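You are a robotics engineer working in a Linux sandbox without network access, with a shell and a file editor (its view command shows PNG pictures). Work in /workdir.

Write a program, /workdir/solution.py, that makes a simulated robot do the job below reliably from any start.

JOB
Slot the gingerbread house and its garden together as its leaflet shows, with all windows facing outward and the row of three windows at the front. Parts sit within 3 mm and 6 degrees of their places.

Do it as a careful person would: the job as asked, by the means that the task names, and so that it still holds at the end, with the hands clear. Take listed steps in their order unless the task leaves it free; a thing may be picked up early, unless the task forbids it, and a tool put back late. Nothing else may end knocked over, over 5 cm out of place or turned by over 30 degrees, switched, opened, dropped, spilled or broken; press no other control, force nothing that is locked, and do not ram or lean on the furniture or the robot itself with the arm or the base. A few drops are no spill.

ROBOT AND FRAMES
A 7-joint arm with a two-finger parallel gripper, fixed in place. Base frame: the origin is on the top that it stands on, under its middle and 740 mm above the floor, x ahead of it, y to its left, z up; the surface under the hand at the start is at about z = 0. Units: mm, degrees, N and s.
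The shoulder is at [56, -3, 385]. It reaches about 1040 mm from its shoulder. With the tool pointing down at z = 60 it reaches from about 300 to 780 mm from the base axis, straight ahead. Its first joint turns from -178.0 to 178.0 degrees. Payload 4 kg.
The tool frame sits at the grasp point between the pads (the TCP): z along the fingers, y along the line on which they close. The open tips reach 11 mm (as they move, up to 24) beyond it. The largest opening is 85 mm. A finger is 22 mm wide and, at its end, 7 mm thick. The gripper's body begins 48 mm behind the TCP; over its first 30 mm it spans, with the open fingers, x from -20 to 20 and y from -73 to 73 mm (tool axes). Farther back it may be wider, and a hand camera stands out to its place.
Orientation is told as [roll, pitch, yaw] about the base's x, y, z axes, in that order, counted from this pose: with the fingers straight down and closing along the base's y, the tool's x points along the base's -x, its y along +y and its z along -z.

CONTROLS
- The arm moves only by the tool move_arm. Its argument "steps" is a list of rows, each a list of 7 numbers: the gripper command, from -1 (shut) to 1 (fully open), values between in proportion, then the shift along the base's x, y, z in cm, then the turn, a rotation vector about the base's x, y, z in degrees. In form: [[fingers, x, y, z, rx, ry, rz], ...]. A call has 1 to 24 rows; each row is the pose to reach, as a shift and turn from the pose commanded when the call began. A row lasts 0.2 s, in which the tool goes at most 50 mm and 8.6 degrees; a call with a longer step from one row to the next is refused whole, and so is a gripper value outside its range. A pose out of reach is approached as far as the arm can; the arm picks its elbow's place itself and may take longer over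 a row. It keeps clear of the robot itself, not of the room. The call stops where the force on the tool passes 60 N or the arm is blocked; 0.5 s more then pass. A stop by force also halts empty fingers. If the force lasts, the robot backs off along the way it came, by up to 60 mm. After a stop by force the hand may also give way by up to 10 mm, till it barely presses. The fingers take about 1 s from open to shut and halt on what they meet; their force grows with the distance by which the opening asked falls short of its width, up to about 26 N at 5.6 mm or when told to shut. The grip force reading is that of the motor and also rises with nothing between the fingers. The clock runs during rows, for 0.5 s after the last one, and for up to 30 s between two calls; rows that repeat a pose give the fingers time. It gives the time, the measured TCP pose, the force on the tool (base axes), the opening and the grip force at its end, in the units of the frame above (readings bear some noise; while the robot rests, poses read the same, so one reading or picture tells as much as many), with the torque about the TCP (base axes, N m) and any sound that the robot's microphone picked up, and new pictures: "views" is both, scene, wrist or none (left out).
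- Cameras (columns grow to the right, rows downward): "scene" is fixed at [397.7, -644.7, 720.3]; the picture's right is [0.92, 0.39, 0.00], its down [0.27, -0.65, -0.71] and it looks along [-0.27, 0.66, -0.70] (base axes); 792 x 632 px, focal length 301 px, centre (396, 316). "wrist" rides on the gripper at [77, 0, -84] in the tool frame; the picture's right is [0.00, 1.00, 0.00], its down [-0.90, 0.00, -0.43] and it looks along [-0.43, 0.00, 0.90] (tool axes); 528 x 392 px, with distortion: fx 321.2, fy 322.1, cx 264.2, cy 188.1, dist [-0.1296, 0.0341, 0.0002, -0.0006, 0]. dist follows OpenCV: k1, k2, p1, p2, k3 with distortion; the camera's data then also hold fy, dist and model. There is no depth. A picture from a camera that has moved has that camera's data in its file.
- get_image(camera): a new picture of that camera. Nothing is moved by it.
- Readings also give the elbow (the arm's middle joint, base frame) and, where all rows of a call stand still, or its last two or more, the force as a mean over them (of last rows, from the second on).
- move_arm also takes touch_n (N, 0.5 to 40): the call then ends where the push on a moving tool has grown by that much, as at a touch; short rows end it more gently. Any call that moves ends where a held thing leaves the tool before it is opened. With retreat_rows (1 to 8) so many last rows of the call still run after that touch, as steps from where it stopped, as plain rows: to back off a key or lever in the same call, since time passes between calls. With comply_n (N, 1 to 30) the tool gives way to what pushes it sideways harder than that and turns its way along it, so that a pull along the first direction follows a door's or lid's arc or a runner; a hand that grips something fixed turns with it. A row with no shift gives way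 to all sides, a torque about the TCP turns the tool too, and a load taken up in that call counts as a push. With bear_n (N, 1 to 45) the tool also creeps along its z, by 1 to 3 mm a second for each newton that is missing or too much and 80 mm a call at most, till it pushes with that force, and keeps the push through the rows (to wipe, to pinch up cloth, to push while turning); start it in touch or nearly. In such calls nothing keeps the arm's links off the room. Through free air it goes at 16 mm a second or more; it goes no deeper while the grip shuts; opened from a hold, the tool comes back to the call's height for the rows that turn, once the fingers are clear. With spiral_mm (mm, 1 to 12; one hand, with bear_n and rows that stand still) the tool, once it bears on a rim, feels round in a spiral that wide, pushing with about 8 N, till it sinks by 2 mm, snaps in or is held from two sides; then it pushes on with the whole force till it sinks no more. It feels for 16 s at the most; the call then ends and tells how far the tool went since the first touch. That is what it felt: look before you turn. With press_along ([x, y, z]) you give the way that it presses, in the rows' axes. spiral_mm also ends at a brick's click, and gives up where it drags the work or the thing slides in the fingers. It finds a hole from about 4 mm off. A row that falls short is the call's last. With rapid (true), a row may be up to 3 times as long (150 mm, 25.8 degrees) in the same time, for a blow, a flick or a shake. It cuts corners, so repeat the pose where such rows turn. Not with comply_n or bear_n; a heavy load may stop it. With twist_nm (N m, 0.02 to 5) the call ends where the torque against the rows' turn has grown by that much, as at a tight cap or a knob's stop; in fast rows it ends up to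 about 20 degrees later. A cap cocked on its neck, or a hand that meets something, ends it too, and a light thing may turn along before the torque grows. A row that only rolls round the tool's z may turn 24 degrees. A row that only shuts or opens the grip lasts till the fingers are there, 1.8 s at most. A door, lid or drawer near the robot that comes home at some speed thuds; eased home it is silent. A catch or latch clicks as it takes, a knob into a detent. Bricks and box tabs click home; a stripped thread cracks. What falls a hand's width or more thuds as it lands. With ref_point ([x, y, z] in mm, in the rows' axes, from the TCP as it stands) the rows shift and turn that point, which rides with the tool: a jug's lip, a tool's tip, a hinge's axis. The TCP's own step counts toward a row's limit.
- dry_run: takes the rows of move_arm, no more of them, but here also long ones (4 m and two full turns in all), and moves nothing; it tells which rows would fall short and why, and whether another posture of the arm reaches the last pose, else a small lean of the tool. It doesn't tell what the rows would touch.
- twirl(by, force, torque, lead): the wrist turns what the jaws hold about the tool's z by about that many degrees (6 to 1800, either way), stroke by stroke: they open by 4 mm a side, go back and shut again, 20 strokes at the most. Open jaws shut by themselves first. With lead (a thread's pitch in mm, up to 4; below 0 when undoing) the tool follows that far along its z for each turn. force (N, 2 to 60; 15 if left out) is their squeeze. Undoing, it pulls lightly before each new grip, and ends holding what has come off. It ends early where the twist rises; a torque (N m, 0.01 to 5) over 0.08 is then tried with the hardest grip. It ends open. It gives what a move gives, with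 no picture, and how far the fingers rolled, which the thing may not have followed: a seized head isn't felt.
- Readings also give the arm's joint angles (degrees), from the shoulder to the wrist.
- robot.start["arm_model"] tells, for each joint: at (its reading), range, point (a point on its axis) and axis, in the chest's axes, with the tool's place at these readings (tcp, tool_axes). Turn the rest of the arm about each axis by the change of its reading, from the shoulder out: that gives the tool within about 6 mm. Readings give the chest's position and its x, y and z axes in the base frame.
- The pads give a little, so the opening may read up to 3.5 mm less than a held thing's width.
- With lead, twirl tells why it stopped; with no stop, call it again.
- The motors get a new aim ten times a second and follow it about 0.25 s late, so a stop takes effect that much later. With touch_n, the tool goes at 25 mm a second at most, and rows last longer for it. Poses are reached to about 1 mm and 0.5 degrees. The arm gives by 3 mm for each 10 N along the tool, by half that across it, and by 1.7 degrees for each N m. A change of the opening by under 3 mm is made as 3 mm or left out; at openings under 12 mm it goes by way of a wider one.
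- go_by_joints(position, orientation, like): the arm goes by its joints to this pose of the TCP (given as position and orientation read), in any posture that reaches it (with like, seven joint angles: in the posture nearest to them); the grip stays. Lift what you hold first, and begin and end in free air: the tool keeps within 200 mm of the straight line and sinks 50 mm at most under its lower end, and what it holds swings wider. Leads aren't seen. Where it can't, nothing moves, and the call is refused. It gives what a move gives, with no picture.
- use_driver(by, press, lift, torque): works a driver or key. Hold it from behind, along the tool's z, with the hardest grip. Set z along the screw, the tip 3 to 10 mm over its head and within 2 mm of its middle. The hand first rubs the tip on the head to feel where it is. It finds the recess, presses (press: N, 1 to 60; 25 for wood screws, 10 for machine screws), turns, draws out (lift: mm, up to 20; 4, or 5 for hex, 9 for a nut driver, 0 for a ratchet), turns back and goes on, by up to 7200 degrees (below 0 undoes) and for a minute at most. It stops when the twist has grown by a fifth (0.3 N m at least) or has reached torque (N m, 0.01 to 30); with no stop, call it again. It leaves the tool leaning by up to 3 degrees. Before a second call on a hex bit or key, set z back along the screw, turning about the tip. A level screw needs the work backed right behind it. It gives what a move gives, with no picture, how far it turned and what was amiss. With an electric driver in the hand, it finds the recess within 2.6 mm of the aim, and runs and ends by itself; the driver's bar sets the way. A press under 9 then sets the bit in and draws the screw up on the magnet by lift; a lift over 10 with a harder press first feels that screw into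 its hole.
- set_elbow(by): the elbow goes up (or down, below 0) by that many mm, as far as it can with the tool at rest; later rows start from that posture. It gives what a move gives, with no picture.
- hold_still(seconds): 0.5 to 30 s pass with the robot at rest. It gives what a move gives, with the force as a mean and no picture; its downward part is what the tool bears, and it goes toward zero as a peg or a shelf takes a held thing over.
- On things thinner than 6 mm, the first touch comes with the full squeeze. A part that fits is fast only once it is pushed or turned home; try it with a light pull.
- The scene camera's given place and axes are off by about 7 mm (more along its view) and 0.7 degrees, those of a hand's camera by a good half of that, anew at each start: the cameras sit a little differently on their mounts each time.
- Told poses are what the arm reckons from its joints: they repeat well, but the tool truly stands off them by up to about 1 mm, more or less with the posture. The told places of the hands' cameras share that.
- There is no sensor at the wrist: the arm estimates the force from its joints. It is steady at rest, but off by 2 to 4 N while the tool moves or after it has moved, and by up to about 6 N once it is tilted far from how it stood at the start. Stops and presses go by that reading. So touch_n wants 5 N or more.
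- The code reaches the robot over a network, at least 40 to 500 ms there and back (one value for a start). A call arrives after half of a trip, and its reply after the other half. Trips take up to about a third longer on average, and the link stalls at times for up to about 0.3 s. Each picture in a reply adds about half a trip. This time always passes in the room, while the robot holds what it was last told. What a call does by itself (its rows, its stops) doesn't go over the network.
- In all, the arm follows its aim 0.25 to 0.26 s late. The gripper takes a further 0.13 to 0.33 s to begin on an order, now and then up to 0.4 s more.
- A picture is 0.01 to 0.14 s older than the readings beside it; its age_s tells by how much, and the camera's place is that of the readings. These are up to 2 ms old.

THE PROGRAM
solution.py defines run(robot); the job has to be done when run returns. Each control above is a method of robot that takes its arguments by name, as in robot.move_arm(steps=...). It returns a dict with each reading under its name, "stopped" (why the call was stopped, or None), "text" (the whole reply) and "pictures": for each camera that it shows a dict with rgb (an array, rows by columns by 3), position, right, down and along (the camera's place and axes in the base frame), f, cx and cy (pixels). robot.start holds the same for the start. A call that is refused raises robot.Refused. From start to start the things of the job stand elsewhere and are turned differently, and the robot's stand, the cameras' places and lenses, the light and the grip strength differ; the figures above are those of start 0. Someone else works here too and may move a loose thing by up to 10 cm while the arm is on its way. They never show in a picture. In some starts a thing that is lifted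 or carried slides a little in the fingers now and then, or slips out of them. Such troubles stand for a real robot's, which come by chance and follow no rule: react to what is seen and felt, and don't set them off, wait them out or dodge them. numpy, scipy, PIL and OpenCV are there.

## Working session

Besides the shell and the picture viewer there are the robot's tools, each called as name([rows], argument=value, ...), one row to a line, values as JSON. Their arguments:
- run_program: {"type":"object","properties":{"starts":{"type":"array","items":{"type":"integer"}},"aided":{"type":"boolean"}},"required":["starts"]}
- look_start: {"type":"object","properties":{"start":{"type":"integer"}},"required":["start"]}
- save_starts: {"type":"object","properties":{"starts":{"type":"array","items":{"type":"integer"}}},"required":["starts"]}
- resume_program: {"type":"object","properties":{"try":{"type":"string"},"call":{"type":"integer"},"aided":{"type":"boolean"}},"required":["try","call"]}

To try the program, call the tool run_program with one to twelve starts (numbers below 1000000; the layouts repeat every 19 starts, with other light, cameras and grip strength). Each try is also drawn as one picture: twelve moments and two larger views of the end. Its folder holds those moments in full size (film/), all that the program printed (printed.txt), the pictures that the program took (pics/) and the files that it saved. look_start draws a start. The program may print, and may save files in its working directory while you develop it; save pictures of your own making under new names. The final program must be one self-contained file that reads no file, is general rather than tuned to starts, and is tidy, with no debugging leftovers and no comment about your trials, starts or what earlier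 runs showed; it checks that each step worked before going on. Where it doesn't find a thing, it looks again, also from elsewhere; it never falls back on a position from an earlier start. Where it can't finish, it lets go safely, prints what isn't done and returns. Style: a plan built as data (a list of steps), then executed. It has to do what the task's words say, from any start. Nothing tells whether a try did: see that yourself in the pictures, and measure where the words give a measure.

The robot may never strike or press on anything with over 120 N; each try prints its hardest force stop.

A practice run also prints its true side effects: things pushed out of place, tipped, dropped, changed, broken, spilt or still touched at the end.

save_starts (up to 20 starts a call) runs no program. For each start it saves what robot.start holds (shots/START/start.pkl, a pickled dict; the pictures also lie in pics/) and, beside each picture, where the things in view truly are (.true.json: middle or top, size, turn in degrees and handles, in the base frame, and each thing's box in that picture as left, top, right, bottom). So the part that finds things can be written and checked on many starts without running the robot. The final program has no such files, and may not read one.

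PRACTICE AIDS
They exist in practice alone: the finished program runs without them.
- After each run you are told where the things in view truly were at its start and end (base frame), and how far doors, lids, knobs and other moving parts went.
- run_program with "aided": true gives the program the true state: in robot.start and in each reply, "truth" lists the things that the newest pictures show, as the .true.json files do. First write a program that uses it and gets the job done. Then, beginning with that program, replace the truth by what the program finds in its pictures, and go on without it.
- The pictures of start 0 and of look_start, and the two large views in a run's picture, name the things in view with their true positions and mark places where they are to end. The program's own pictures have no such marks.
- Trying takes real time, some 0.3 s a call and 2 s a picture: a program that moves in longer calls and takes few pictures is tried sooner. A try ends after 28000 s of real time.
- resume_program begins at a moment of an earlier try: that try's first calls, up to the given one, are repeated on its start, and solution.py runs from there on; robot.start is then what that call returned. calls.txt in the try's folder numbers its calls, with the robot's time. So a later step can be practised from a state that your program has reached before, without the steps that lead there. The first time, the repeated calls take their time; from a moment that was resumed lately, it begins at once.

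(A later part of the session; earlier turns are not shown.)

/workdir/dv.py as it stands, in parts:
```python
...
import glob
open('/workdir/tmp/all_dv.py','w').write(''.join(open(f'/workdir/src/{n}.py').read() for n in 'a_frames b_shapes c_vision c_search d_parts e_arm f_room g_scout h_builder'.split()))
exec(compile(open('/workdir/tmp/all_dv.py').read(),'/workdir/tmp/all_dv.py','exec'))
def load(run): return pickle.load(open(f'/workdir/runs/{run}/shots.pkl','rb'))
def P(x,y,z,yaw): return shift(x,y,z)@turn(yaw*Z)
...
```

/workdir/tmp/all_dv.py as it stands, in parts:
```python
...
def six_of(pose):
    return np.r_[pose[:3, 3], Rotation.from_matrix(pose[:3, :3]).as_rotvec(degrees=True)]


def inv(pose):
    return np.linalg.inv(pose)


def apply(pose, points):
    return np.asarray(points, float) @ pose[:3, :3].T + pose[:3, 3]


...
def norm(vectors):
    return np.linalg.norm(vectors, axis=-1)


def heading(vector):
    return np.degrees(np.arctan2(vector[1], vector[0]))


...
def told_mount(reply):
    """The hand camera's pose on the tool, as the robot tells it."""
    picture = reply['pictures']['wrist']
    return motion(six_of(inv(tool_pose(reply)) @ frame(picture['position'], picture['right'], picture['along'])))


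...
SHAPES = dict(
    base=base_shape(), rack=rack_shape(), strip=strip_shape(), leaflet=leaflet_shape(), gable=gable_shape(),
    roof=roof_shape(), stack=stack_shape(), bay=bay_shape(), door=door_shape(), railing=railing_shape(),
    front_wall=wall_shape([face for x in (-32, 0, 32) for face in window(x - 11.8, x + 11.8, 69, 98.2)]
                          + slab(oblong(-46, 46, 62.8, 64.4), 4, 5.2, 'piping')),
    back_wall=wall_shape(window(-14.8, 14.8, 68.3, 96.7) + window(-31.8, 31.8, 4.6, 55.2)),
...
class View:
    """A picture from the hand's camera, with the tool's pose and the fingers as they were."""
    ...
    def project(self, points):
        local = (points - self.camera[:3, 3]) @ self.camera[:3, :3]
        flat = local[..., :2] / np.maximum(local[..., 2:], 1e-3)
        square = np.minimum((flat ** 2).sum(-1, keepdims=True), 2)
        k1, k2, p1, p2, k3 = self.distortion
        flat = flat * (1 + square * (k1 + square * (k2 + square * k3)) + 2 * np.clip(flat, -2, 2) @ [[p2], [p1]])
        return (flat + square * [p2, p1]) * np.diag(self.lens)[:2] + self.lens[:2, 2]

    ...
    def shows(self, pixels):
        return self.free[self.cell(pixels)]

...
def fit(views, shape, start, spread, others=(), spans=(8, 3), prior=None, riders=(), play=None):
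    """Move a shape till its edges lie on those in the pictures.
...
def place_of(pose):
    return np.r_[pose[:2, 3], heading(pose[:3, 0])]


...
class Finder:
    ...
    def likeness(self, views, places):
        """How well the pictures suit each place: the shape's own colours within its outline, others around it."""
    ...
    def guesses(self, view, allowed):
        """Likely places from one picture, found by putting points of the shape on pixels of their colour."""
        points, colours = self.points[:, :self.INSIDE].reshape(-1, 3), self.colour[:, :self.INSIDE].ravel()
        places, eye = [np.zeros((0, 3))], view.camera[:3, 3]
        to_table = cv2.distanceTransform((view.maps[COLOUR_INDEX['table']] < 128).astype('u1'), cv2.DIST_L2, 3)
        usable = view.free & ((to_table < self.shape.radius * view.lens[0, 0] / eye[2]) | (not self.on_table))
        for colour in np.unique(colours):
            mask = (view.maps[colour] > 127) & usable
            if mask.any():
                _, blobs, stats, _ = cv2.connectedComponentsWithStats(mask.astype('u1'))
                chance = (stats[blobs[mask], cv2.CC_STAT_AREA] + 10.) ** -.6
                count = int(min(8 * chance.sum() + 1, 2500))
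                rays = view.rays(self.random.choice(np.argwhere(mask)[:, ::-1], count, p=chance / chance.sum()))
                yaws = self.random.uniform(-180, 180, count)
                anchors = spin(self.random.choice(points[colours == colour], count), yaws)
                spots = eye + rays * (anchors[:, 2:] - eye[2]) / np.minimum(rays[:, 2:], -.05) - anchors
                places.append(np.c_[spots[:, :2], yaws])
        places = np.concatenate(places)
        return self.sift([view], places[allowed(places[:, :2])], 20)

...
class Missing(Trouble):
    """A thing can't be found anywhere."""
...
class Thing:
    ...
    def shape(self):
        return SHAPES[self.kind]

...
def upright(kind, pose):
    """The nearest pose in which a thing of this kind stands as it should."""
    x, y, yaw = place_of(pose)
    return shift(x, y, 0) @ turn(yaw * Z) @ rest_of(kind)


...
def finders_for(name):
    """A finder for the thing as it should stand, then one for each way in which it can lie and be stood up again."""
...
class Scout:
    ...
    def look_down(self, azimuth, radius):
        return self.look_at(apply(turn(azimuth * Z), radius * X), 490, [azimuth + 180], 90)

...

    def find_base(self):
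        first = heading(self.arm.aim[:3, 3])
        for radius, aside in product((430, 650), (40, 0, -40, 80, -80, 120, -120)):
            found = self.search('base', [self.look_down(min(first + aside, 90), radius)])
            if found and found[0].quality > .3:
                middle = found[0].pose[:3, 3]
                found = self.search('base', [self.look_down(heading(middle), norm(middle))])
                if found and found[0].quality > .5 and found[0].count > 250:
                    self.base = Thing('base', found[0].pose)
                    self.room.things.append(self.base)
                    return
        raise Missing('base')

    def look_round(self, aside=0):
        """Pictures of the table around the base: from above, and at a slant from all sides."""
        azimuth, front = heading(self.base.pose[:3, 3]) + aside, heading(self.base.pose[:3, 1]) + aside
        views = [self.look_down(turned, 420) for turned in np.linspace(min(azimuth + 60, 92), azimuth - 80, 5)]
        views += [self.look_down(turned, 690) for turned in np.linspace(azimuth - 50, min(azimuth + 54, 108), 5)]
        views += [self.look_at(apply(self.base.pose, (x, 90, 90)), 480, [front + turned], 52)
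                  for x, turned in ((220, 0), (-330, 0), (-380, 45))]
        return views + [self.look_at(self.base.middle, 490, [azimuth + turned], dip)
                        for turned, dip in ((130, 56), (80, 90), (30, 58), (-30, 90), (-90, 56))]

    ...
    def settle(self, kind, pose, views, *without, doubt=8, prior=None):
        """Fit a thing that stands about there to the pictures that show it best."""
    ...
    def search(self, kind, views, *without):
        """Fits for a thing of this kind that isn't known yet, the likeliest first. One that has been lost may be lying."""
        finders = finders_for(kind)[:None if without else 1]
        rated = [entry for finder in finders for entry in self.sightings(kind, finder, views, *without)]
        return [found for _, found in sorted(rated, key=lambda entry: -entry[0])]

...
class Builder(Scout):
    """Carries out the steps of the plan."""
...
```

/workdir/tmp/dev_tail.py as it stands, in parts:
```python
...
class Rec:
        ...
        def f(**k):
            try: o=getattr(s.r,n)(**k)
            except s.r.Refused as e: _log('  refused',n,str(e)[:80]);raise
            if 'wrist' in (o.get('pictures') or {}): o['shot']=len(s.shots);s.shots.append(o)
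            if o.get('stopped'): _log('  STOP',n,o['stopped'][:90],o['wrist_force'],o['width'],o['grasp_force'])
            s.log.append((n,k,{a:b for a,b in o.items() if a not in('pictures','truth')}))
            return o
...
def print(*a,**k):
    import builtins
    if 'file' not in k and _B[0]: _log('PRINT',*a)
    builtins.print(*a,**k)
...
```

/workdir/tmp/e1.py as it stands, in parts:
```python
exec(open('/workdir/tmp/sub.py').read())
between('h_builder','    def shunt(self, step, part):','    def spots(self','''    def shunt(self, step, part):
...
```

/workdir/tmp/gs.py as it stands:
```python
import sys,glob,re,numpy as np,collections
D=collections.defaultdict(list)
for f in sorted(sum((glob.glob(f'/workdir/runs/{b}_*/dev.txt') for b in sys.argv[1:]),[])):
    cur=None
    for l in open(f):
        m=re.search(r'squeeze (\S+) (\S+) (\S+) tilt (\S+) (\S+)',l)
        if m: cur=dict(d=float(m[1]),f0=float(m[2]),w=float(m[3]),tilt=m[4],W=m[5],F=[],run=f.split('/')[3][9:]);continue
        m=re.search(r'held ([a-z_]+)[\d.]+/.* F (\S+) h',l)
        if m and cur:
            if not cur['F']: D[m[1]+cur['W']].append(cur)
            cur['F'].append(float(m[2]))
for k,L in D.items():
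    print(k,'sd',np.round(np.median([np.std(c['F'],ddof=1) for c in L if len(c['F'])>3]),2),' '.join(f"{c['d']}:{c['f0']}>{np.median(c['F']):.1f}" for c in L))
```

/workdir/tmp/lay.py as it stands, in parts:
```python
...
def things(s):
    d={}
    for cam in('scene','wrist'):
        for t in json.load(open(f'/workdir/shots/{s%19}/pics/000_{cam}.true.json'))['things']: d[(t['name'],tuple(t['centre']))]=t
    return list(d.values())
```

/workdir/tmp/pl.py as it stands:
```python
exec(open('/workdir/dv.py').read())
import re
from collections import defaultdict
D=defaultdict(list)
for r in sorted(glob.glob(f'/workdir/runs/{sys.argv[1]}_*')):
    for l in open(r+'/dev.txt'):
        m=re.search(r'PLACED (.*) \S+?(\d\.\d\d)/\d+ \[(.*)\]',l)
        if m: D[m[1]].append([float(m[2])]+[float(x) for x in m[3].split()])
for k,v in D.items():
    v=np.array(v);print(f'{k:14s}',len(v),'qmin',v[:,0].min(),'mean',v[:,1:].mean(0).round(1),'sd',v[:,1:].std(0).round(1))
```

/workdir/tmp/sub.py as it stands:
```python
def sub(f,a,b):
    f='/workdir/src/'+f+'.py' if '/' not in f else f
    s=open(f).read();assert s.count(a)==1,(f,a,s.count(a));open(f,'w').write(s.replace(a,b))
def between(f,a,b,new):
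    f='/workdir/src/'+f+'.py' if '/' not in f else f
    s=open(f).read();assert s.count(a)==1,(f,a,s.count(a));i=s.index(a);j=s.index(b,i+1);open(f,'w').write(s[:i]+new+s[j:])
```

View /workdir/tmp/o.png

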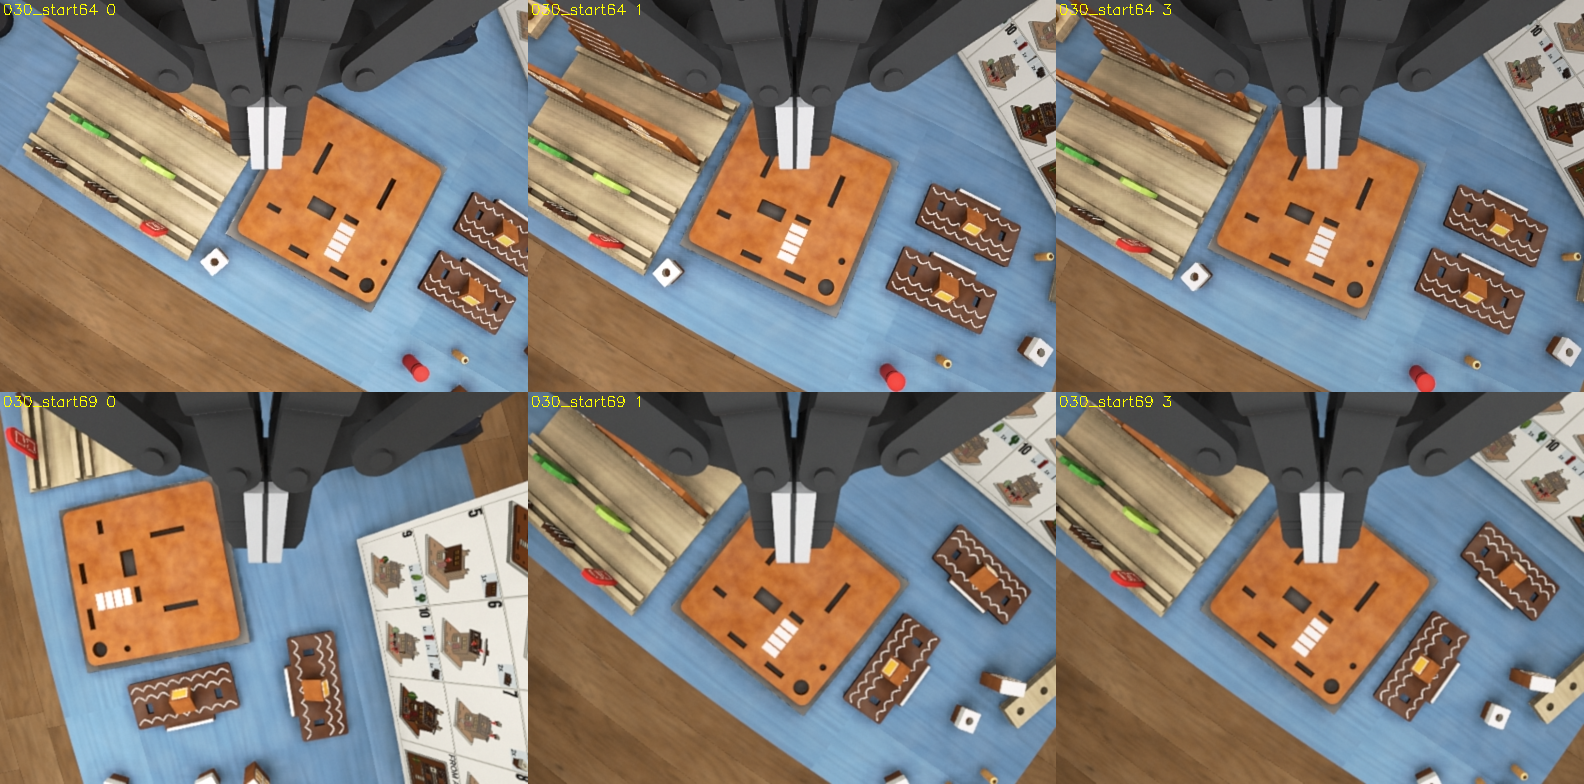

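```bash
cd /workdir; cat > tmp/mkb.py <<'EOF'
# collect early survey pictures with the true base pose
exec(open('/workdir/dv.py').read())
out=[];seen=set()
for d in sorted(glob.glob('runs/0[23]*_start*'),reverse=True):
    n=int(d.split('start')[1])
    if n in seen or not os.path.exists(d+'/fits.pkl'): continue
    R=pickle.load(open(d+'/fits.pkl','rb'))
    if not any(f['by']=='settle' and f['kind']=='base' for f in R['fits'][:5]): continue
    S=load(d[5:]);B=[t for s in S[:20] for t in s.get('truth',[]) if t['name']=='gingerbread base']
    if not B: continue
    seen.add(n);out.append((n,P(*B[0]['centre'][:2],0,B[0]['yaw']),[{k:v for k,v in s.items() if k not in('text','truth')} for s in S[:12]]))
pickle.dump(out,open('tmp/baseset.pkl','wb'));print(len(out),sorted(seen))
EOF
python tmp/mkb.py
cat > tmp/bb.py <<'EOF'
exec(open('/workdir/dv.py').read())
class Fake:
    def __init__(s,st): s.start=st
D=pickle.load(open('tmp/baseset.pkl','rb'));tot=ok=0
for n,B,S in D[int(sys.argv[1])::2]:
    b=Builder(Fake(pickle.load(open(f'shots/{n%19}/start.pkl','rb'))));line=f'{n}: '
    for s in S:
        v=View(s,told_mount(s));sh=v.shows(v.project(apply(B,SHAPES['base'].spot[:200]))).mean()
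        if sh<.6 or v.camera[2,2]>-.95: continue
        F=b.search('base',[v]);f=F[0];e=six_of(inv(B)@f.pose);good=norm(e[:2])<12 and abs(e[5])<5
        tot+=1;ok+=good;L=finders_for('base')[0].likeness([v],np.array([place_of(B),place_of(f.pose)]))
        line+=f'{f.quality:.2f} ' if good else f'[#{s["shot"]} {sh:.2f} q{f.quality:.2f} {e[[0,1,5]].round()} L{L}] '
    print(line,flush=True)
print(ok,tot)
EOF
export OMP_NUM_THREADS=1; python tmp/bb.py 0 > tmp/l1.txt 2>&1 & sleep 1; python tmp/bb.py 1 > tmp/l2.txt 2>&1; wait; cat tmp/l1.txt tmp/l2.txt
```

```text
45 [12, 14, 15, 19, 21, 24, 29, 31, 32, 34, 35, 36, 37, 40, 41, 42, 43, 44, 45, 46, 47, 48, 49, 50, 51, 52, 53, 54, 55, 56, 57, 58, 59, 60, 61, 62, 63, 64, 65, 66, 67, 68, 69, 70, 71]
71: 0.83 0.82 0.86 0.83 0.82 0.77 
69: 0.83 0.81 0.81 [#3 0.79 q0.08 [88. -2. 91.] L[0.53 0.48]] 0.80 
67: 0.85 0.83 0.84 0.85 0.74 
65: 0.83 0.85 0.87 0.83 0.86 0.31 
63: 0.82 0.83 0.82 0.85 0.77 
55: 0.77 0.80 0.83 0.83 0.84 0.74 
62: 0.79 0.83 [#2 0.90 q0.02 [ -8.  -3. -30.] L[0.64 0.55]] 0.82 0.84 
59: 0.79 0.79 0.80 0.79 0.76 
57: 0.80 0.81 0.80 0.83 0.79 
53: 0.80 0.80 0.78 0.78 0.76 
51: [#0 0.69 q0.08 [ -3. -66.  89.] L[0.67 0.56]] 0.79 0.77 0.80 0.80 0.82 0.79 
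49: 0.82 0.82 0.80 0.81 0.75 
47: 0.81 0.78 0.83 0.81 0.75 
45: 0.80 [#1 0.81 q0.08 [-17.   9. -90.] L[0.72 0.57]] 0.81 0.11 0.56 [#6 0.81 q0.11 [-22.   8. -90.] L[0.71 0.6 ]] 0.63 0.77 [#9 0.77 q0.16 [  3. -22.   0.] L[0.63 0.6 ]] 
43: 0.83 0.76 0.75 0.78 0.78 
41: 0.77 0.81 0.84 0.82 0.79 
37: 0.84 0.84 0.84 0.84 0.83 
35: 0.85 0.82 0.83 0.84 0.76 
32: 0.80 0.83 0.81 0.84 0.80 
29: 0.81 0.82 0.83 0.82 0.72 
21: 0.82 0.84 0.82 0.85 0.80 
15: 0.84 0.82 0.80 0.85 0.78 
12: 0.82 0.84 0.85 0.76 
117 123
70: 0.82 0.82 0.80 0.84 0.79 
68: 0.82 0.87 0.82 0.85 0.77 
66: 0.82 0.84 0.84 0.76 
64: 0.85 [#1 0.79 q0.12 [-19.  -1. -90.] L[0.66 0.61]] 0.83 0.76 [#6 0.79 q0.39 [  3.  -2. 180.] L[0.66 0.7 ]] 0.77 [#9 0.79 q0.17 [  4.  21. 180.] L[0.67 0.57]] 
61: 0.83 0.80 0.80 0.82 0.78 
54: 0.84 0.82 0.81 0.84 0.77 
60: 0.84 0.82 0.83 0.84 0.82 
58: 0.86 0.84 0.83 0.83 0.74 
56: 0.83 0.85 0.83 0.85 0.86 
52: 0.77 0.84 0.84 0.85 0.85 0.78 
50: 0.70 0.80 0.84 0.85 0.75 
48: 0.84 0.82 0.85 0.84 0.74 
46: 0.79 0.81 0.80 0.80 0.81 0.45 
44: 0.86 0.85 0.83 0.84 [#5 0.78 q0.08 [-1.  4. 92.] L[0.52 0.58]] 
42: 0.74 0.83 0.30 0.83 0.77 
40: 0.80 0.82 0.82 0.83 0.79 
36: 0.89 0.84 0.29 0.83 0.84 0.76 
34: 0.81 0.82 0.81 0.82 0.76 
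31: 0.80 0.81 0.85 0.84 0.74 
24: 0.82 0.79 0.76 0.78 0.82 
19: 0.82 0.81 0.80 0.83 0.78 
14: 0.85 0.85 [#2 0.71 q0.05 [ 76. 563.  77.] L[0.58 0.58]] 0.86 0.85 0.78 
110 115
```

```bash
cd /workdir; cat > tmp/e2.py <<'EOF'
exec(open('/workdir/tmp/sub.py').read())
sub('c_search','count = int(min(8 * chance.sum() + 1, 2500))','count = int(min(max(8, self.shape.radius / 4) * chance.sum() + 1, 2500))')
between('g_scout','    def find_base(self):','    def look_round(self','''    def find_base(self):
        """Look about till the base shows, and make sure of it from right above."""
        first = heading(self.arm.aim[:3, 3])
        for radius, aside in product((430, 650), (40, 0, -40, 80, -80, 120, -120)):
            glimpses = self.search('base', [self.look_down(min(first + aside, 90), radius)])
            if glimpses and glimpses[0].quality > .2:
                pose = glimpses[0].pose
                views = [self.look_down(heading(pose[:3, 3]), norm(pose[:3, 3]))]
                found = max([self.settle('base', pose, views)] + self.search('base', views), key=lambda found: found.quality)
                if found.quality > .5 and found.count > 250:
                    self.base = Thing('base', found.pose)
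                    self.room.things.append(self.base)
                    return
        raise Missing('base')

''')
EOF
python tmp/e2.py; export OMP_NUM_THREADS=1; python tmp/bb.py 0 > tmp/l1.txt 2>&1 & sleep 1; python tmp/bb.py 1 > tmp/l2.txt 2>&1; wait; cat tmp/l1.txt tmp/l2.txt | grep -E "#|0\.[0-6]|^[0-9]+ [0-9]+"
```

```text
55: 0.77 0.80 0.32 0.83 0.84 0.74 
62: 0.79 0.83 [#2 0.90 q0.06 [-25.  14. -94.] L[0.64 0.48]] 0.82 0.84 
57: 0.80 0.81 0.80 [#4 0.77 q0.14 [  -2.   27. -180.] L[0.7  0.62]] 0.79 
53: 0.81 0.80 0.78 0.49 0.76 
51: [#0 0.69 q0.03 [-27. -41.  40.] L[0.67 0.51]] 0.79 0.77 0.80 [#5 0.74 q0.04 [ -3. -15.  83.] L[0.69 0.66]] 0.82 0.79 
47: [#0 0.88 q0.03 [  36.  -13. -118.] L[0.5  0.61]] 0.78 0.83 0.81 0.71 
45: 0.80 [#1 0.81 q0.07 [-16.   9. -90.] L[0.72 0.57]] 0.81 0.10 0.56 [#6 0.81 q0.09 [-17.   8. -90.] L[0.71 0.52]] 0.64 0.76 0.81 
116 123
64: 0.85 [#1 0.79 q0.13 [-19.  -1. -90.] L[0.66 0.61]] [#3 0.80 q0.39 [  3.  -2. 180.] L[0.69 0.7 ]] 0.79 0.84 0.77 [#9 0.79 q0.12 [-19.  -1. -90.] L[0.67 0.61]] 
42: 0.72 0.83 0.32 0.83 0.77 
36: 0.89 0.84 0.29 0.83 0.84 0.77 
31: 0.79 0.81 0.85 0.84 [#5 0.75 q0.23 [-4.  3. 90.] L[0.52 0.62]] 
14: 0.85 0.84 0.82 0.86 0.84 0.57 
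111 115
```

```bash
cd /workdir; cat > tmp/e3.py <<'EOF'
exec(open('/workdir/tmp/sub.py').read())
sub('c_search','count = int(min(max(8, self.shape.radius / 4) * chance.sum() + 1, 2500))','count = int(min(8 * chance.sum() + 1, 2500))')
EOF
python tmp/e3.py
cat > tmp/bb2.py <<'EOF'
exec(open('/workdir/dv.py').read())
class Fake:
    def __init__(s,st): s.start=st
D=pickle.load(open('tmp/baseset.pkl','rb'));line=''
for n,B,S in D[int(sys.argv[1])::2]:
    b=Builder(Fake(pickle.load(open(f'shots/{n%19}/start.pkl','rb'))))
    V=[View(s,told_mount(s)) for s in S[:2]];f=b.search('base',V[:1])[0];g=b.settle('base',f.pose,V[1:])
    line+=f'{n}:{f.quality:.2f}>{g.quality:.2f}/{g.count} '
print(line)
EOF
export OMP_NUM_THREADS=1; python tmp/bb2.py 0 > tmp/l1.txt 2>&1 & sleep 1; python tmp/bb2.py 1 > tmp/l2.txt 2>&1; wait; cat tmp/l1.txt tmp/l2.txt
for r in 55 63; do grep -n -B12 -A16 "has slid" runs/030_start$r/dev.txt | cut -c1-190; echo; done
```

```text
71:0.83>0.82/499 69:0.83>0.81/499 67:0.85>0.83/493 65:0.83>0.85/501 63:0.81>0.83/498 55:0.77>0.80/492 62:0.79>0.82/476 59:0.79>0.79/485 57:0.81>0.81/489 53:0.80>0.80/493 51:0.81>0.79/491 49:0.82>0.81/488 47:0.10>0.19/380 45:0.80>0.11/478 43:0.83>0.76/477 41:0.77>0.81/488 37:0.84>0.84/482 35:0.85>0.82/492 32:0.80>0.83/495 29:0.81>0.82/493 21:0.82>0.84/486 15:0.84>0.82/482 12:0.85>0.82/494 
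70:0.82>0.82/488 68:0.82>0.87/489 66:0.84>0.82/490 64:0.85>0.13/458 61:0.83>0.80/487 54:0.84>0.82/488 60:0.84>0.82/499 58:0.86>0.84/490 56:0.83>0.85/481 52:0.77>0.84/498 50:0.80>0.80/493 48:0.84>0.82/492 46:0.80>0.80/494 44:0.86>0.85/496 42:0.74>0.83/491 40:0.80>0.82/490 36:0.89>0.84/498 34:0.81>0.81/488 31:0.79>0.81/498 24:0.82>0.79/481 19:0.82>0.81/490 14:0.85>0.84/501 
60-[118|37|253]   seat base0.86/512 off [ 0.37  0.32 44.41  0.61 -0.12 -0.25]
61-[119|38|255]   held door0.86/46 [ 0.15 -0.32 -0.01 -0.84 -0.08  0.21] F 3.8 h 14.6 Wz 0.7
62-[119|38|255]   seat base0.91/522 off [-0.06 -0.46 14.54 -1.48  0.3   0.4 ]
63-[120|39|256]   held door0.85/45 [-0.   -0.65 -0.02 -1.23  0.02  0.38] F 3.9 h 13.9 Wz 0.3
64-[120|39|256]   seat base0.90/517 off [ 0.49 -0.73 14.08 -0.15  0.05  0.64]
65-[121|40|258]   held door0.85/46 [ 0.18 -0.11  0.01 -0.56 -0.1   0.12] F 4.1 h 14.1 Wz 0.3
66-[121|40|258]   seat base0.91/503 off [-0.25  1.18 14.07  0.52 -0.08  0.4 ]
67-[122|41|260]   held door0.87/45 [ 0.01 -0.03 -0.1  -0.5   0.08  0.08] F 3.8 h 14.6 Wz -0.3
68-[122|41|260]   seat base0.88/511 off [ 0.23 -0.07 14.67  0.58  0.13  0.37]
69-[123|42|262]   held door0.33/40 [-0.35 -0.62  0.51 -0.81 -0.31  0.1 ] F 4.5 h 9.0 Wz 0.8 SLID 0.81 [ 0.28 -0.43  1.63 -0.57  4.69 -0.06]
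70-[123|42|262]   ENTER False
71-[124|43|264]   held door0.54/50 [ 0.29  0.51 -0.11  0.18 -0.02 -0.19] F 4.9 h 15.7 Wz -0.3 SLID 0.95 [ 0.06  0.11 -0.43 -0.29 -3.66  0.04]
72:[124|43|264] PRINT door: it has slid in the fingers
73-[127|44|270]   held door0.89/46 [-0.16  0.36  0.04  0.68  0.11 -0.16] F 4.5 h 27.0 Wz 1.2
74-[128|45|271]   held door0.89/46 [-0.01  0.    0.17  0.27 -0.17  0.08] F 4.3 h 7.5 Wz 0.4
75-[129|46|273]   held door0.68/44 [-0.28 -0.19  0.08 -0.69  0.15  0.11] F 4.4 h -0.4 Wz 1.3
76-[130|47|274]   held door0.90/43 [-0.53 -0.6  -0.04 -1.25  0.44  0.09] F 4.1 h -7.9 Wz 0.0
77-[130|47|274]   ENTER True
78-[132|47|278]   PUT BACK
79-[132|47|278] choose door [520.26  46.49  85.46] 0.0s
80-[135|48|285]   track door0.91/56 [ 0.14 -0.69 -0.03 -1.2  -0.02  0.64]
81-[135|48|285]   track stack0.92/83 stack0.52/85 [ 0.23 -0.13 -0.11  0.    0.28 -0.09]
82-[135|48|285]   track pot0.76/22 [ 1.11  0.01  0.1   0.05  0.05 -1.19]
83-[135|48|285]   trim 1.83
84-[138|49|293]   track door0.97/66 [ 0.07 -0.88  0.29 -0.58 -0.28 -0.94]
85-[139|50|295]   track door0.88/94 [-0.86 -1.07 -0.02 -0.89 -0.09  0.28]
86-[146|50|308]   squeeze 0.8 4.2 7.9 tilt 0 8
87-[147|51|309]   held door0.88/45 [ 0.32 -0.05 -0.08  0.05 -0.19  0.01] F 4.4 h 17.1 Wz -1.1
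88-[150|52|315]   held door0.86/45 [ 0.75 -0.21 -0.02 -0.1  -0.66  0.18] F 3.9 h 44.3 Wz -0.6

44-[87|28|224]   held bay0.98/105 [ 0.08 -0.32 -0.14  0.23  0.15  0.44] F 1.6 h 14.5 Wz -0.2
45-[87|28|224]   seat base0.96/428 off [-0.17  0.6  14.6   0.11 -0.15  0.38]
46-[88|29|226]   held bay0.99/104 [ 0.06  0.   -0.05 -0.06  0.23 -1.04] F 1.9 h 14.1 Wz -0.4
47-[88|29|226]   seat base0.97/431 off [ 0.2  -0.39 14.1  -0.15 -0.1  -1.62]
48-[89|30|228]   held bay0.97/105 [ 0.07 -0.3  -0.15  0.22  0.13  0.44] F 1.5 h 14.2 Wz -0.7
49-[89|30|228]   seat base0.97/425 off [-0.08 -0.24 14.23  0.16 -0.12  1.14]
50-[90|31|230]   held bay0.98/105 [ 0.01 -0.39 -0.11  0.15  0.21  0.49] F 1.7 h 14.3 Wz -0.6
51-[90|31|230]   seat base0.97/427 off [ 0.32 -0.2  14.24  0.15 -0.03  0.7 ]
52-[91|32|232]   held bay0.88/92 [-0.25  0.34 -0.09  0.32  0.63 -1.14] F 1.9 h 7.7 Wz 2.0
53-[92|33|234]   held bay0.48/85 [ 0.09 -0.38 -0.46 -0.1   0.26  0.18] F 1.9 h 4.8 Wz 1.4 SLID 0.92 [-3.91  0.24  4.72 -0.08  7.92 -1.59]
54-[92|33|234]   ENTER False
55-[93|34|236]   held bay0.44/96 [ 0.12  0.05 -0.05 -0.08 -0.07 -0.69] F 2.2 h 14.1 Wz -0.3 SLID 1.0 [ 3.83 -0.68 -3.92 -0.2  -6.26  1.66]
56:[93|34|236] PRINT bay window: it has slid in the fingers
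57-[97|35|248]   held bay0.93/104 [-0.77 -0.43 -0.06  0.01  1.12  0.13] F 2.0 h 21.0 Wz 0.8
58-[98|36|250]   held bay0.93/104 [-0.77 -0.4  -0.05  0.05  1.13  0.09] F 1.8 h 1.7 Wz -1.0
59-[99|37|251]   held bay0.95/103 [-0.83 -0.4  -0.07  0.06  1.18  0.09] F 2.0 h -6.4 Wz 0.2
60-[100|38|253]   held bay0.97/104 [-0.71 -0.4  -0.07  0.08  1.17  0.1 ] F 1.7 h -12.8 Wz 1.5
61-[100|38|253]   ENTER True
62-[102|38|257]   PUT BACK
63-[102|38|257] choose bay window [812.67 230.94 176.38] 0.0s
64-[107|39|276]   track bay0.93/76 [-0.45 -1.1  -0.03 -0.32  0.21  0.11]
65-[107|39|276]   track pilla1.00/54 [-0.15  0.13  0.21  0.19 -0.06 -1.02]
66-[107|39|276]   track pot0.92/33 [-0.19  0.43 -0.03  0.15 -0.04  0.34]
67-[107|39|276]   trim 1.11
68-[112|40|296]   track bay0.95/116 [-0.74  0.33 -0.35  0.18  0.33 -0.23]
69-[113|41|298]   track bay0.94/156 [ 0.32 -0.14  0.21  0.05  0.43  0.03]
70-[114|41|301]   squeeze 0.9 2.4 19.5 tilt 20 20
71-[115|42|302]   held bay1.00/104 [-0.15 -0.42  0.02  0.01  0.01  0.24] F 1.4 h 12.1 Wz 0.3
72-[119|43|313]   held bay0.99/104 [-0.18 -0.39  0.01  0.07  0.02  0.39] F 1.8 h 45.0 Wz 0.2
--
82-[128|48|332]   sits 1 views [ 0.05 -0.73 -1.49 -2.17  0.35  0.09]
83-[128|48|332] PLACED bay window bay0.93/104 [ 0.05 -0.73 -1.49 -2.17  0.35  0.09]
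84-[128|48|332] choose door [ 384.23 -327.11   44.33] 0.0s
85-[131|49|336]   track door0.94/48 [-0.25 -0.09  0.06 -0.23 -0.08  1.95]
86-[131|49|336]   trim 2.84
87-[134|50|345]   track door0.98/60 [-0.03 -0.93  0.18  0.01 -0.22  0.36]
88-[135|51|347]   track door0.95/95 [ 0.94 -0.23  0.8  -0.36 -0.63 -0.96]
89-[142|51|361]   squeeze 0.8 3.3 8.1 tilt 0 8
90-[143|52|363]   held door0.90/46 [-0.28 -0.14 -0.24  0.26  0.32 -0.39] F 4.0 h 18.2 Wz -0.3
91-[146|53|370]   held door0.82/42 [-0.05 -0.61 -0.2  -0.54 -0.04 -0.22] F 4.5 h 44.6 Wz 0.3
92-[146|53|370]   seat base0.90/488 off [-0.76 -0.43 44.23 -0.48  0.13 -0.36]
93-[147|54|372]   held door0.49/48 [-0.2  -0.06 -0.1   0.28  0.   -0.35] F 3.7 h 10.3 Wz 0.6 SLID 0.92 [-2.23  0.04 -4.36  0.23 -1.09 -0.28]
94:[147|54|372] PRINT door: it has slid in the fingers
95-[150|55|378]   held door0.91/45 [-0.43 -0.68 -0.32 -0.37  0.45 -0.33] F 3.5 h 28.2 Wz 2.1
96-[151|56|380]   held door0.95/46 [-0.43 -0.2  -0.3   0.2   0.56 -0.43] F 4.0 h 8.7 Wz 2.4
97-[152|57|382]   held door0.96/40 [-0.49 -0.63 -0.33 -0.07  0.66  0.05] F 4.2 h 0.8 Wz 1.0
98-[153|58|384]   held door0.91/45 [ 0.66 -0.02 -0.22  0.89 -0.17 -0.17] F 3.7 h -5.9 Wz 0.4
99-[153|58|384]   ENTER True
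100-[155|58|388]   PUT BACK
101-[155|58|388] choose door [ 385.05 -326.78   46.73] 0.0s
102-[158|59|396]   track door0.93/48 [-0.59  0.59  0.04 -0.23 -0.18  0.98]
103-[158|59|396]   trim 2.84
104-[161|60|405]   track door0.98/60 [ 0.14 -0.44  0.27  0.13 -0.12 -0.66]
105-[162|61|407]   track door0.97/96 [ 1.37 -0.16  1.13 -0.07 -0.69 -0.23]
106-[163|62|409]   track door0.97/60 [-0.82 -0.07  0.73  0.07 -0.64 -0.21]
107-[170|62|423]   squeeze 0.8 3.8 8.1 tilt 0 8
108-[171|63|424]   held door0.94/45 [-0.58  0.17  0.2   0.49  0.24 -0.22] F 4.1 h 17.6 Wz -0.6
109-[174|64|431]   held door0.84/41 [-0.54 -0.46  0.2  -0.46  0.06 -0.77] F 4.0 h 45.0 Wz 0.6
110-[174|64|431]   seat base0.90/496 off [-0.76 -0.28 44.89 -0.49 -0.01 -0.9 ]
```

```bash
cd /workdir; sed -i "s/g=b.settle('base',f.pose,V\[1:\])/g=fit(V[1:],SHAPES['base'],f.pose,(9,9,9,2,2,2),spans=(8,4,2))/" tmp/bb2.py
export OMP_NUM_THREADS=1; python tmp/bb2.py 0 > tmp/l1.txt 2>&1 & sleep 1; python tmp/bb2.py 1 > tmp/l2.txt 2>&1; wait; cat tmp/l1.txt tmp/l2.txt; grep -h calib runs/02[3-6]*/dev.txt runs/030*/dev.txt | awk '{print $NF}' | sort -n | uniq -c | tr '\n' ' '
```

```text
71:0.83>0.82/499 69:0.83>0.81/493 67:0.85>0.83/489 65:0.83>0.85/500 63:0.81>0.83/498 55:0.77>0.80/492 62:0.79>0.83/476 59:0.79>0.79/484 57:0.81>0.81/489 53:0.80>0.80/492 51:0.81>0.80/491 49:0.82>0.82/488 47:0.10>0.20/380 45:0.80>0.83/478 43:0.83>0.76/477 41:0.77>0.81/487 37:0.84>0.84/481 35:0.85>0.82/492 32:0.80>0.83/493 29:0.81>0.82/493 21:0.82>0.84/486 15:0.84>0.83/482 12:0.85>0.82/494 
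70:0.82>0.82/488 68:0.82>0.87/489 66:0.84>0.82/490 64:0.85>0.84/481 61:0.83>0.80/486 54:0.84>0.82/489 60:0.84>0.82/499 58:0.86>0.84/490 56:0.83>0.85/482 52:0.77>0.84/498 50:0.80>0.79/491 48:0.84>0.82/491 46:0.80>0.81/493 44:0.86>0.85/496 42:0.74>0.84/491 40:0.80>0.82/489 36:0.89>0.84/498 34:0.81>0.82/489 31:0.79>0.82/498 24:0.82>0.79/481 19:0.82>0.81/490 14:0.85>0.85/501 
      3 10      36 11       3 12       2 13 
```

```bash
cd /workdir; cat > tmp/e4.py <<'EOF'
exec(open('/workdir/tmp/sub.py').read())
sub('g_scout','''                found = max([self.settle('base', pose, views)] + self.search('base', views), key=lambda found: found.quality)
''','''                again = fit(views, SHAPES['base'], pose, (9, 9, 9, 2, 2, 2), spans=(8, 4, 2))
                found = max([again] + self.search('base', views), key=lambda found: found.quality)
''')
sub('g_scout',"self.base = Thing('base', found.pose)","self.base = Thing('base', upright('base', found.pose))")
EOF
python tmp/e4.py; python tmp/fin.py 030 | cut -c1-200; python tmp/gs.py 030 2>&1 | cut -c1-220 | tail -30; python tmp/pl.py 030 | cut -c1-220 | tail -30
```

```text
bay20 sd 0.24 0.9:2.0>2.2 0.9:2.3>2.1 0.9:1.7>1.9 0.9:1.8>1.9 0.9:2.4>2.0 0.9:1.8>1.4 0.9:1.5>1.5 0.9:1.9>1.6 0.9:2.1>1.8
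door8 sd 0.31 0.8:4.9>5.2 0.8:3.8>4.1 0.8:4.2>4.2 0.8:3.5>3.5 0.8:3.3>4.0 0.8:3.8>4.1 0.8:5.3>5.3 0.8:3.1>3.2 0.8:2.8>3.1 0.8:3.7>3.6 0.8:3.6>3.7 0.8:4.9>5.3
gable8 sd 0.3 0.8:4.9>4.8 0.8:4.7>5.1 0.8:4.5>4.6 0.8:4.9>5.2 0.8:4.0>3.7 0.8:3.6>3.7 0.8:4.8>4.3 0.8:4.1>4.0 0.8:5.0>4.9 0.8:5.0>5.0 0.8:3.3>2.8 0.8:3.5>2.7 0.8:3.7>3.2 0.8:3.2>3.0 0.8:3.6>3.6 0.8:3.7>3.3 0.8:4.5>4.0 0.
back_8 sd 0.24 0.8:5.3>5.2 0.8:4.8>4.5 0.8:3.6>3.5 0.8:4.0>3.9 0.8:5.2>5.5 0.8:2.5>2.5 0.8:3.5>3.1 0.8:3.2>3.5 0.8:3.8>3.4 0.8:5.2>5.0
front8 sd 0.25 0.8:4.8>4.5 0.8:5.7>5.1 0.8:3.6>3.3 0.8:3.6>3.8 0.8:5.5>5.2 0.8:3.0>2.7 0.8:3.5>3.0 0.8:2.8>3.0 0.8:2.8>3.1 0.8:5.3>5.0
roof32 sd 0.29 0.9:2.5>1.9 0.9:1.9>1.7 0.9:2.0>1.7 0.9:2.5>1.7 0.9:1.5>1.3 0.9:1.4>1.4 0.9:2.0>1.6 0.9:1.8>1.5 0.9:1.9>2.0 0.9:2.5>2.0 0.9:1.9>1.5 1.0:1.3>2.1 1.0:1.4>1.2 0.9:1.7>1.2 0.9:1.2>1.2 0.9:1.5>1.3 0.9:2.0>1.4 0
stack27 sd 0.27 0.9:2.3>1.7 0.9:1.9>2.0 0.9:2.1>1.7 0.9:2.0>1.4 0.9:0.9>1.3 0.9:1.2>1.5 0.9:2.0>1.5 0.9:1.6>1.3 0.9:2.1>2.0 0.9:2.2>1.5 0.9:1.7>2.0 0.9:1.7>1.4 1.0:1.1>1.6 0.9:1.7>1.4 0.9:1.4>1.2 0.9:1.6>1.7 0.9:1.7>1.5 
pot12 sd 0.3 0.8:2.2>2.5 0.8:2.3>2.6 0.8:2.3>2.3 0.8:2.1>2.4 0.8:1.5>1.8 0.8:1.9>1.5 0.8:2.2>1.9 0.8:2.0>1.8 0.8:2.1>2.7 0.8:2.4>2.3 0.8:1.4>1.3 0.8:2.0>1.9 0.8:1.6>1.6 0.8:2.2>1.6 0.8:2.1>1.8 0.8:2.3>1.8 0.8:2.0>1.8 0.8
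trunk8 sd 0.25 0.8:5.3>5.5 0.8:5.9>5.5 0.8:3.6>3.9 0.8:4.8>4.5 0.8:6.1>6.0 0.8:3.1>3.5 0.8:3.1>3.2 0.8:4.1>3.7 0.8:4.3>3.9 0.8:6.4>5.7
crown8 sd 0.28 0.8:4.8>4.9 0.8:5.1>4.7 0.8:3.7>3.5 0.8:4.2>4.2 0.8:5.0>5.0 0.8:3.0>3.2 0.8:3.1>3.1 0.8:3.5>3.7 0.8:3.6>3.9 0.8:5.2>5.2
raili8 sd 0.3 0.8:5.8>5.5 0.8:5.1>5.3 0.8:4.8>4.3 0.8:4.7>4.5 0.8:3.7>3.6 0.8:3.8>3.8 0.8:3.7>3.9 0.8:4.2>3.8 0.8:4.2>4.7 0.8:5.4>5.0 0.8:3.1>3.2 0.8:2.9>3.0 0.8:3.6>3.3 0.8:3.9>3.3 0.8:3.9>3.8 0.8:4.1>3.9 0.8:3.2>3.7 0.
pilla23.4 sd 0.29 1.3:5.4>5.4 1.3:4.8>5.0 1.3:3.6>4.0 1.3:3.9>4.1 1.3:5.0>5.7 1.3:2.9>3.5 1.3:3.5>3.2 1.3:3.6>3.5 1.3:4.5>4.6 1.3:5.1>4.9
lamp20.5 sd 0.28 3.5:4.9>4.6 3.5:4.5>4.7 3.5:3.8>3.6 3.5:4.0>4.0 3.5:4.9>4.9 3.5:3.1>2.8 3.5:3.0>3.0 3.5:3.5>3.8 3.5:3.7>3.9 3.5:4.4>4.8
bay38 sd 0.23 0.9:1.6>1.7 0.9:1.3>1.2
stack31 sd 0.16 0.9:2.4>2.1
bay window     10 qmin 0.92 mean [-0.  -0.8 -1.1 -1.8  0.3  0.2] sd [0.1 0.2 0.5 0.7 0.2 0.3]
door           10 qmin 0.94 mean [-0.  -0.2 -0.4 -0.2  0.   0.7] sd [0.2 0.1 0.5 0.4 0.1 0.4]
left gable     10 qmin 0.81 mean [ 0.1  0.   0.2  0.1 -0.2 -0. ] sd [0.3 0.2 0.2 0.1 0.  0.4]
right gable    10 qmin 0.72 mean [ 0.3 -0.1  0.2 -0.1 -0.1 -0. ] sd [0.4 0.3 0.4 0.1 0.1 0.1]
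back wall      10 qmin 0.85 mean [-0.3  0.  -0.2 -0.2  0.1 -0.2] sd [0.5 0.6 0.7 0.2 0.1 0.3]
front wall     10 qmin 0.69 mean [ 0.2 -0.2  0.6  0.2 -0.   0.1] sd [0.5 0.5 0.3 0.3 0.1 0.2]
back roof      10 qmin 0.8 mean [-0.2 -0.9  1.  -1.5  0.2 -0.1] sd [0.4 0.2 0.5 0.4 0.2 0.1]
front roof     10 qmin 0.87 mean [-0.  -1.   0.7 -1.5  0.1  0.1] sd [0.4 0.3 0.7 0.4 0.2 0.1]
left stack     10 qmin 0.82 mean [-0.   0.4  0.2  1.4 -0.4  0.1] sd [0.4 0.5 0.3 0.7 0.3 0.3]
right stack    10 qmin 0.83 mean [ 0.5  0.7  0.3  1.2 -0.   0.2] sd [0.4 0.4 0.4 0.6 0.3 0.3]
left pot       10 qmin 0.72 mean [-0.3  0.  -0.5 -0.2  0.  -0.1] sd [0.5 0.6 0.4 0.8 0.5 0.1]
right pot      10 qmin 0.81 mean [ 0.5  0.4  0.1  0.2  0.1 -0. ] sd [0.5 0.5 0.5 1.  0.5 0.1]
trunk          10 qmin 0.8 mean [-0.1  0.5 -0.9  0.  -0.1 -0.2] sd [0.2 0.1 0.2 0.2 0.2 0.1]
crown          10 qmin 0.83 mean [ 0.2 -0.1  0.5 -1.   0.1  0.4] sd [0.3 0.2 0.3 0.2 0.4 0.3]
left railing   10 qmin 0.84 mean [ 0.1 -0.6  0.4 -0.2 -0.2 -0.2] sd [0.3 0.2 0.2 0.4 0.2 0.4]
right railing  10 qmin 0.75 mean [ 0.2 -0.6  0.4 -0.3 -0.1  0.2] sd [0.3 0.1 0.4 0.5 0.3 0.4]
pillar box     10 qmin 0.92 mean [ 0.3 -0.6  0.6 -0.4 -0.2 -0.5] sd [0.3 0.1 0.3 0.3 0.4 0.3]
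lamp post      10 qmin 0.67 mean [-0.1 -0.1 -0.6 -0.6  0.3 -0.1] sd [0.1 0.1 0.5 0.3 0.3 0.2]Traceback (most recent call last):
  File "/workdir/tmp/fin.py", line 8, in <module>
    base=P(*B[-1]['centre'][:2],0,B[-1]['yaw']);R=pickle.load(open(r+'/fits.pkl','rb'));mine=R['things'][0][1]
                                                                                             ~~~~~~~~~~~^^^
IndexError: list index out of range
```

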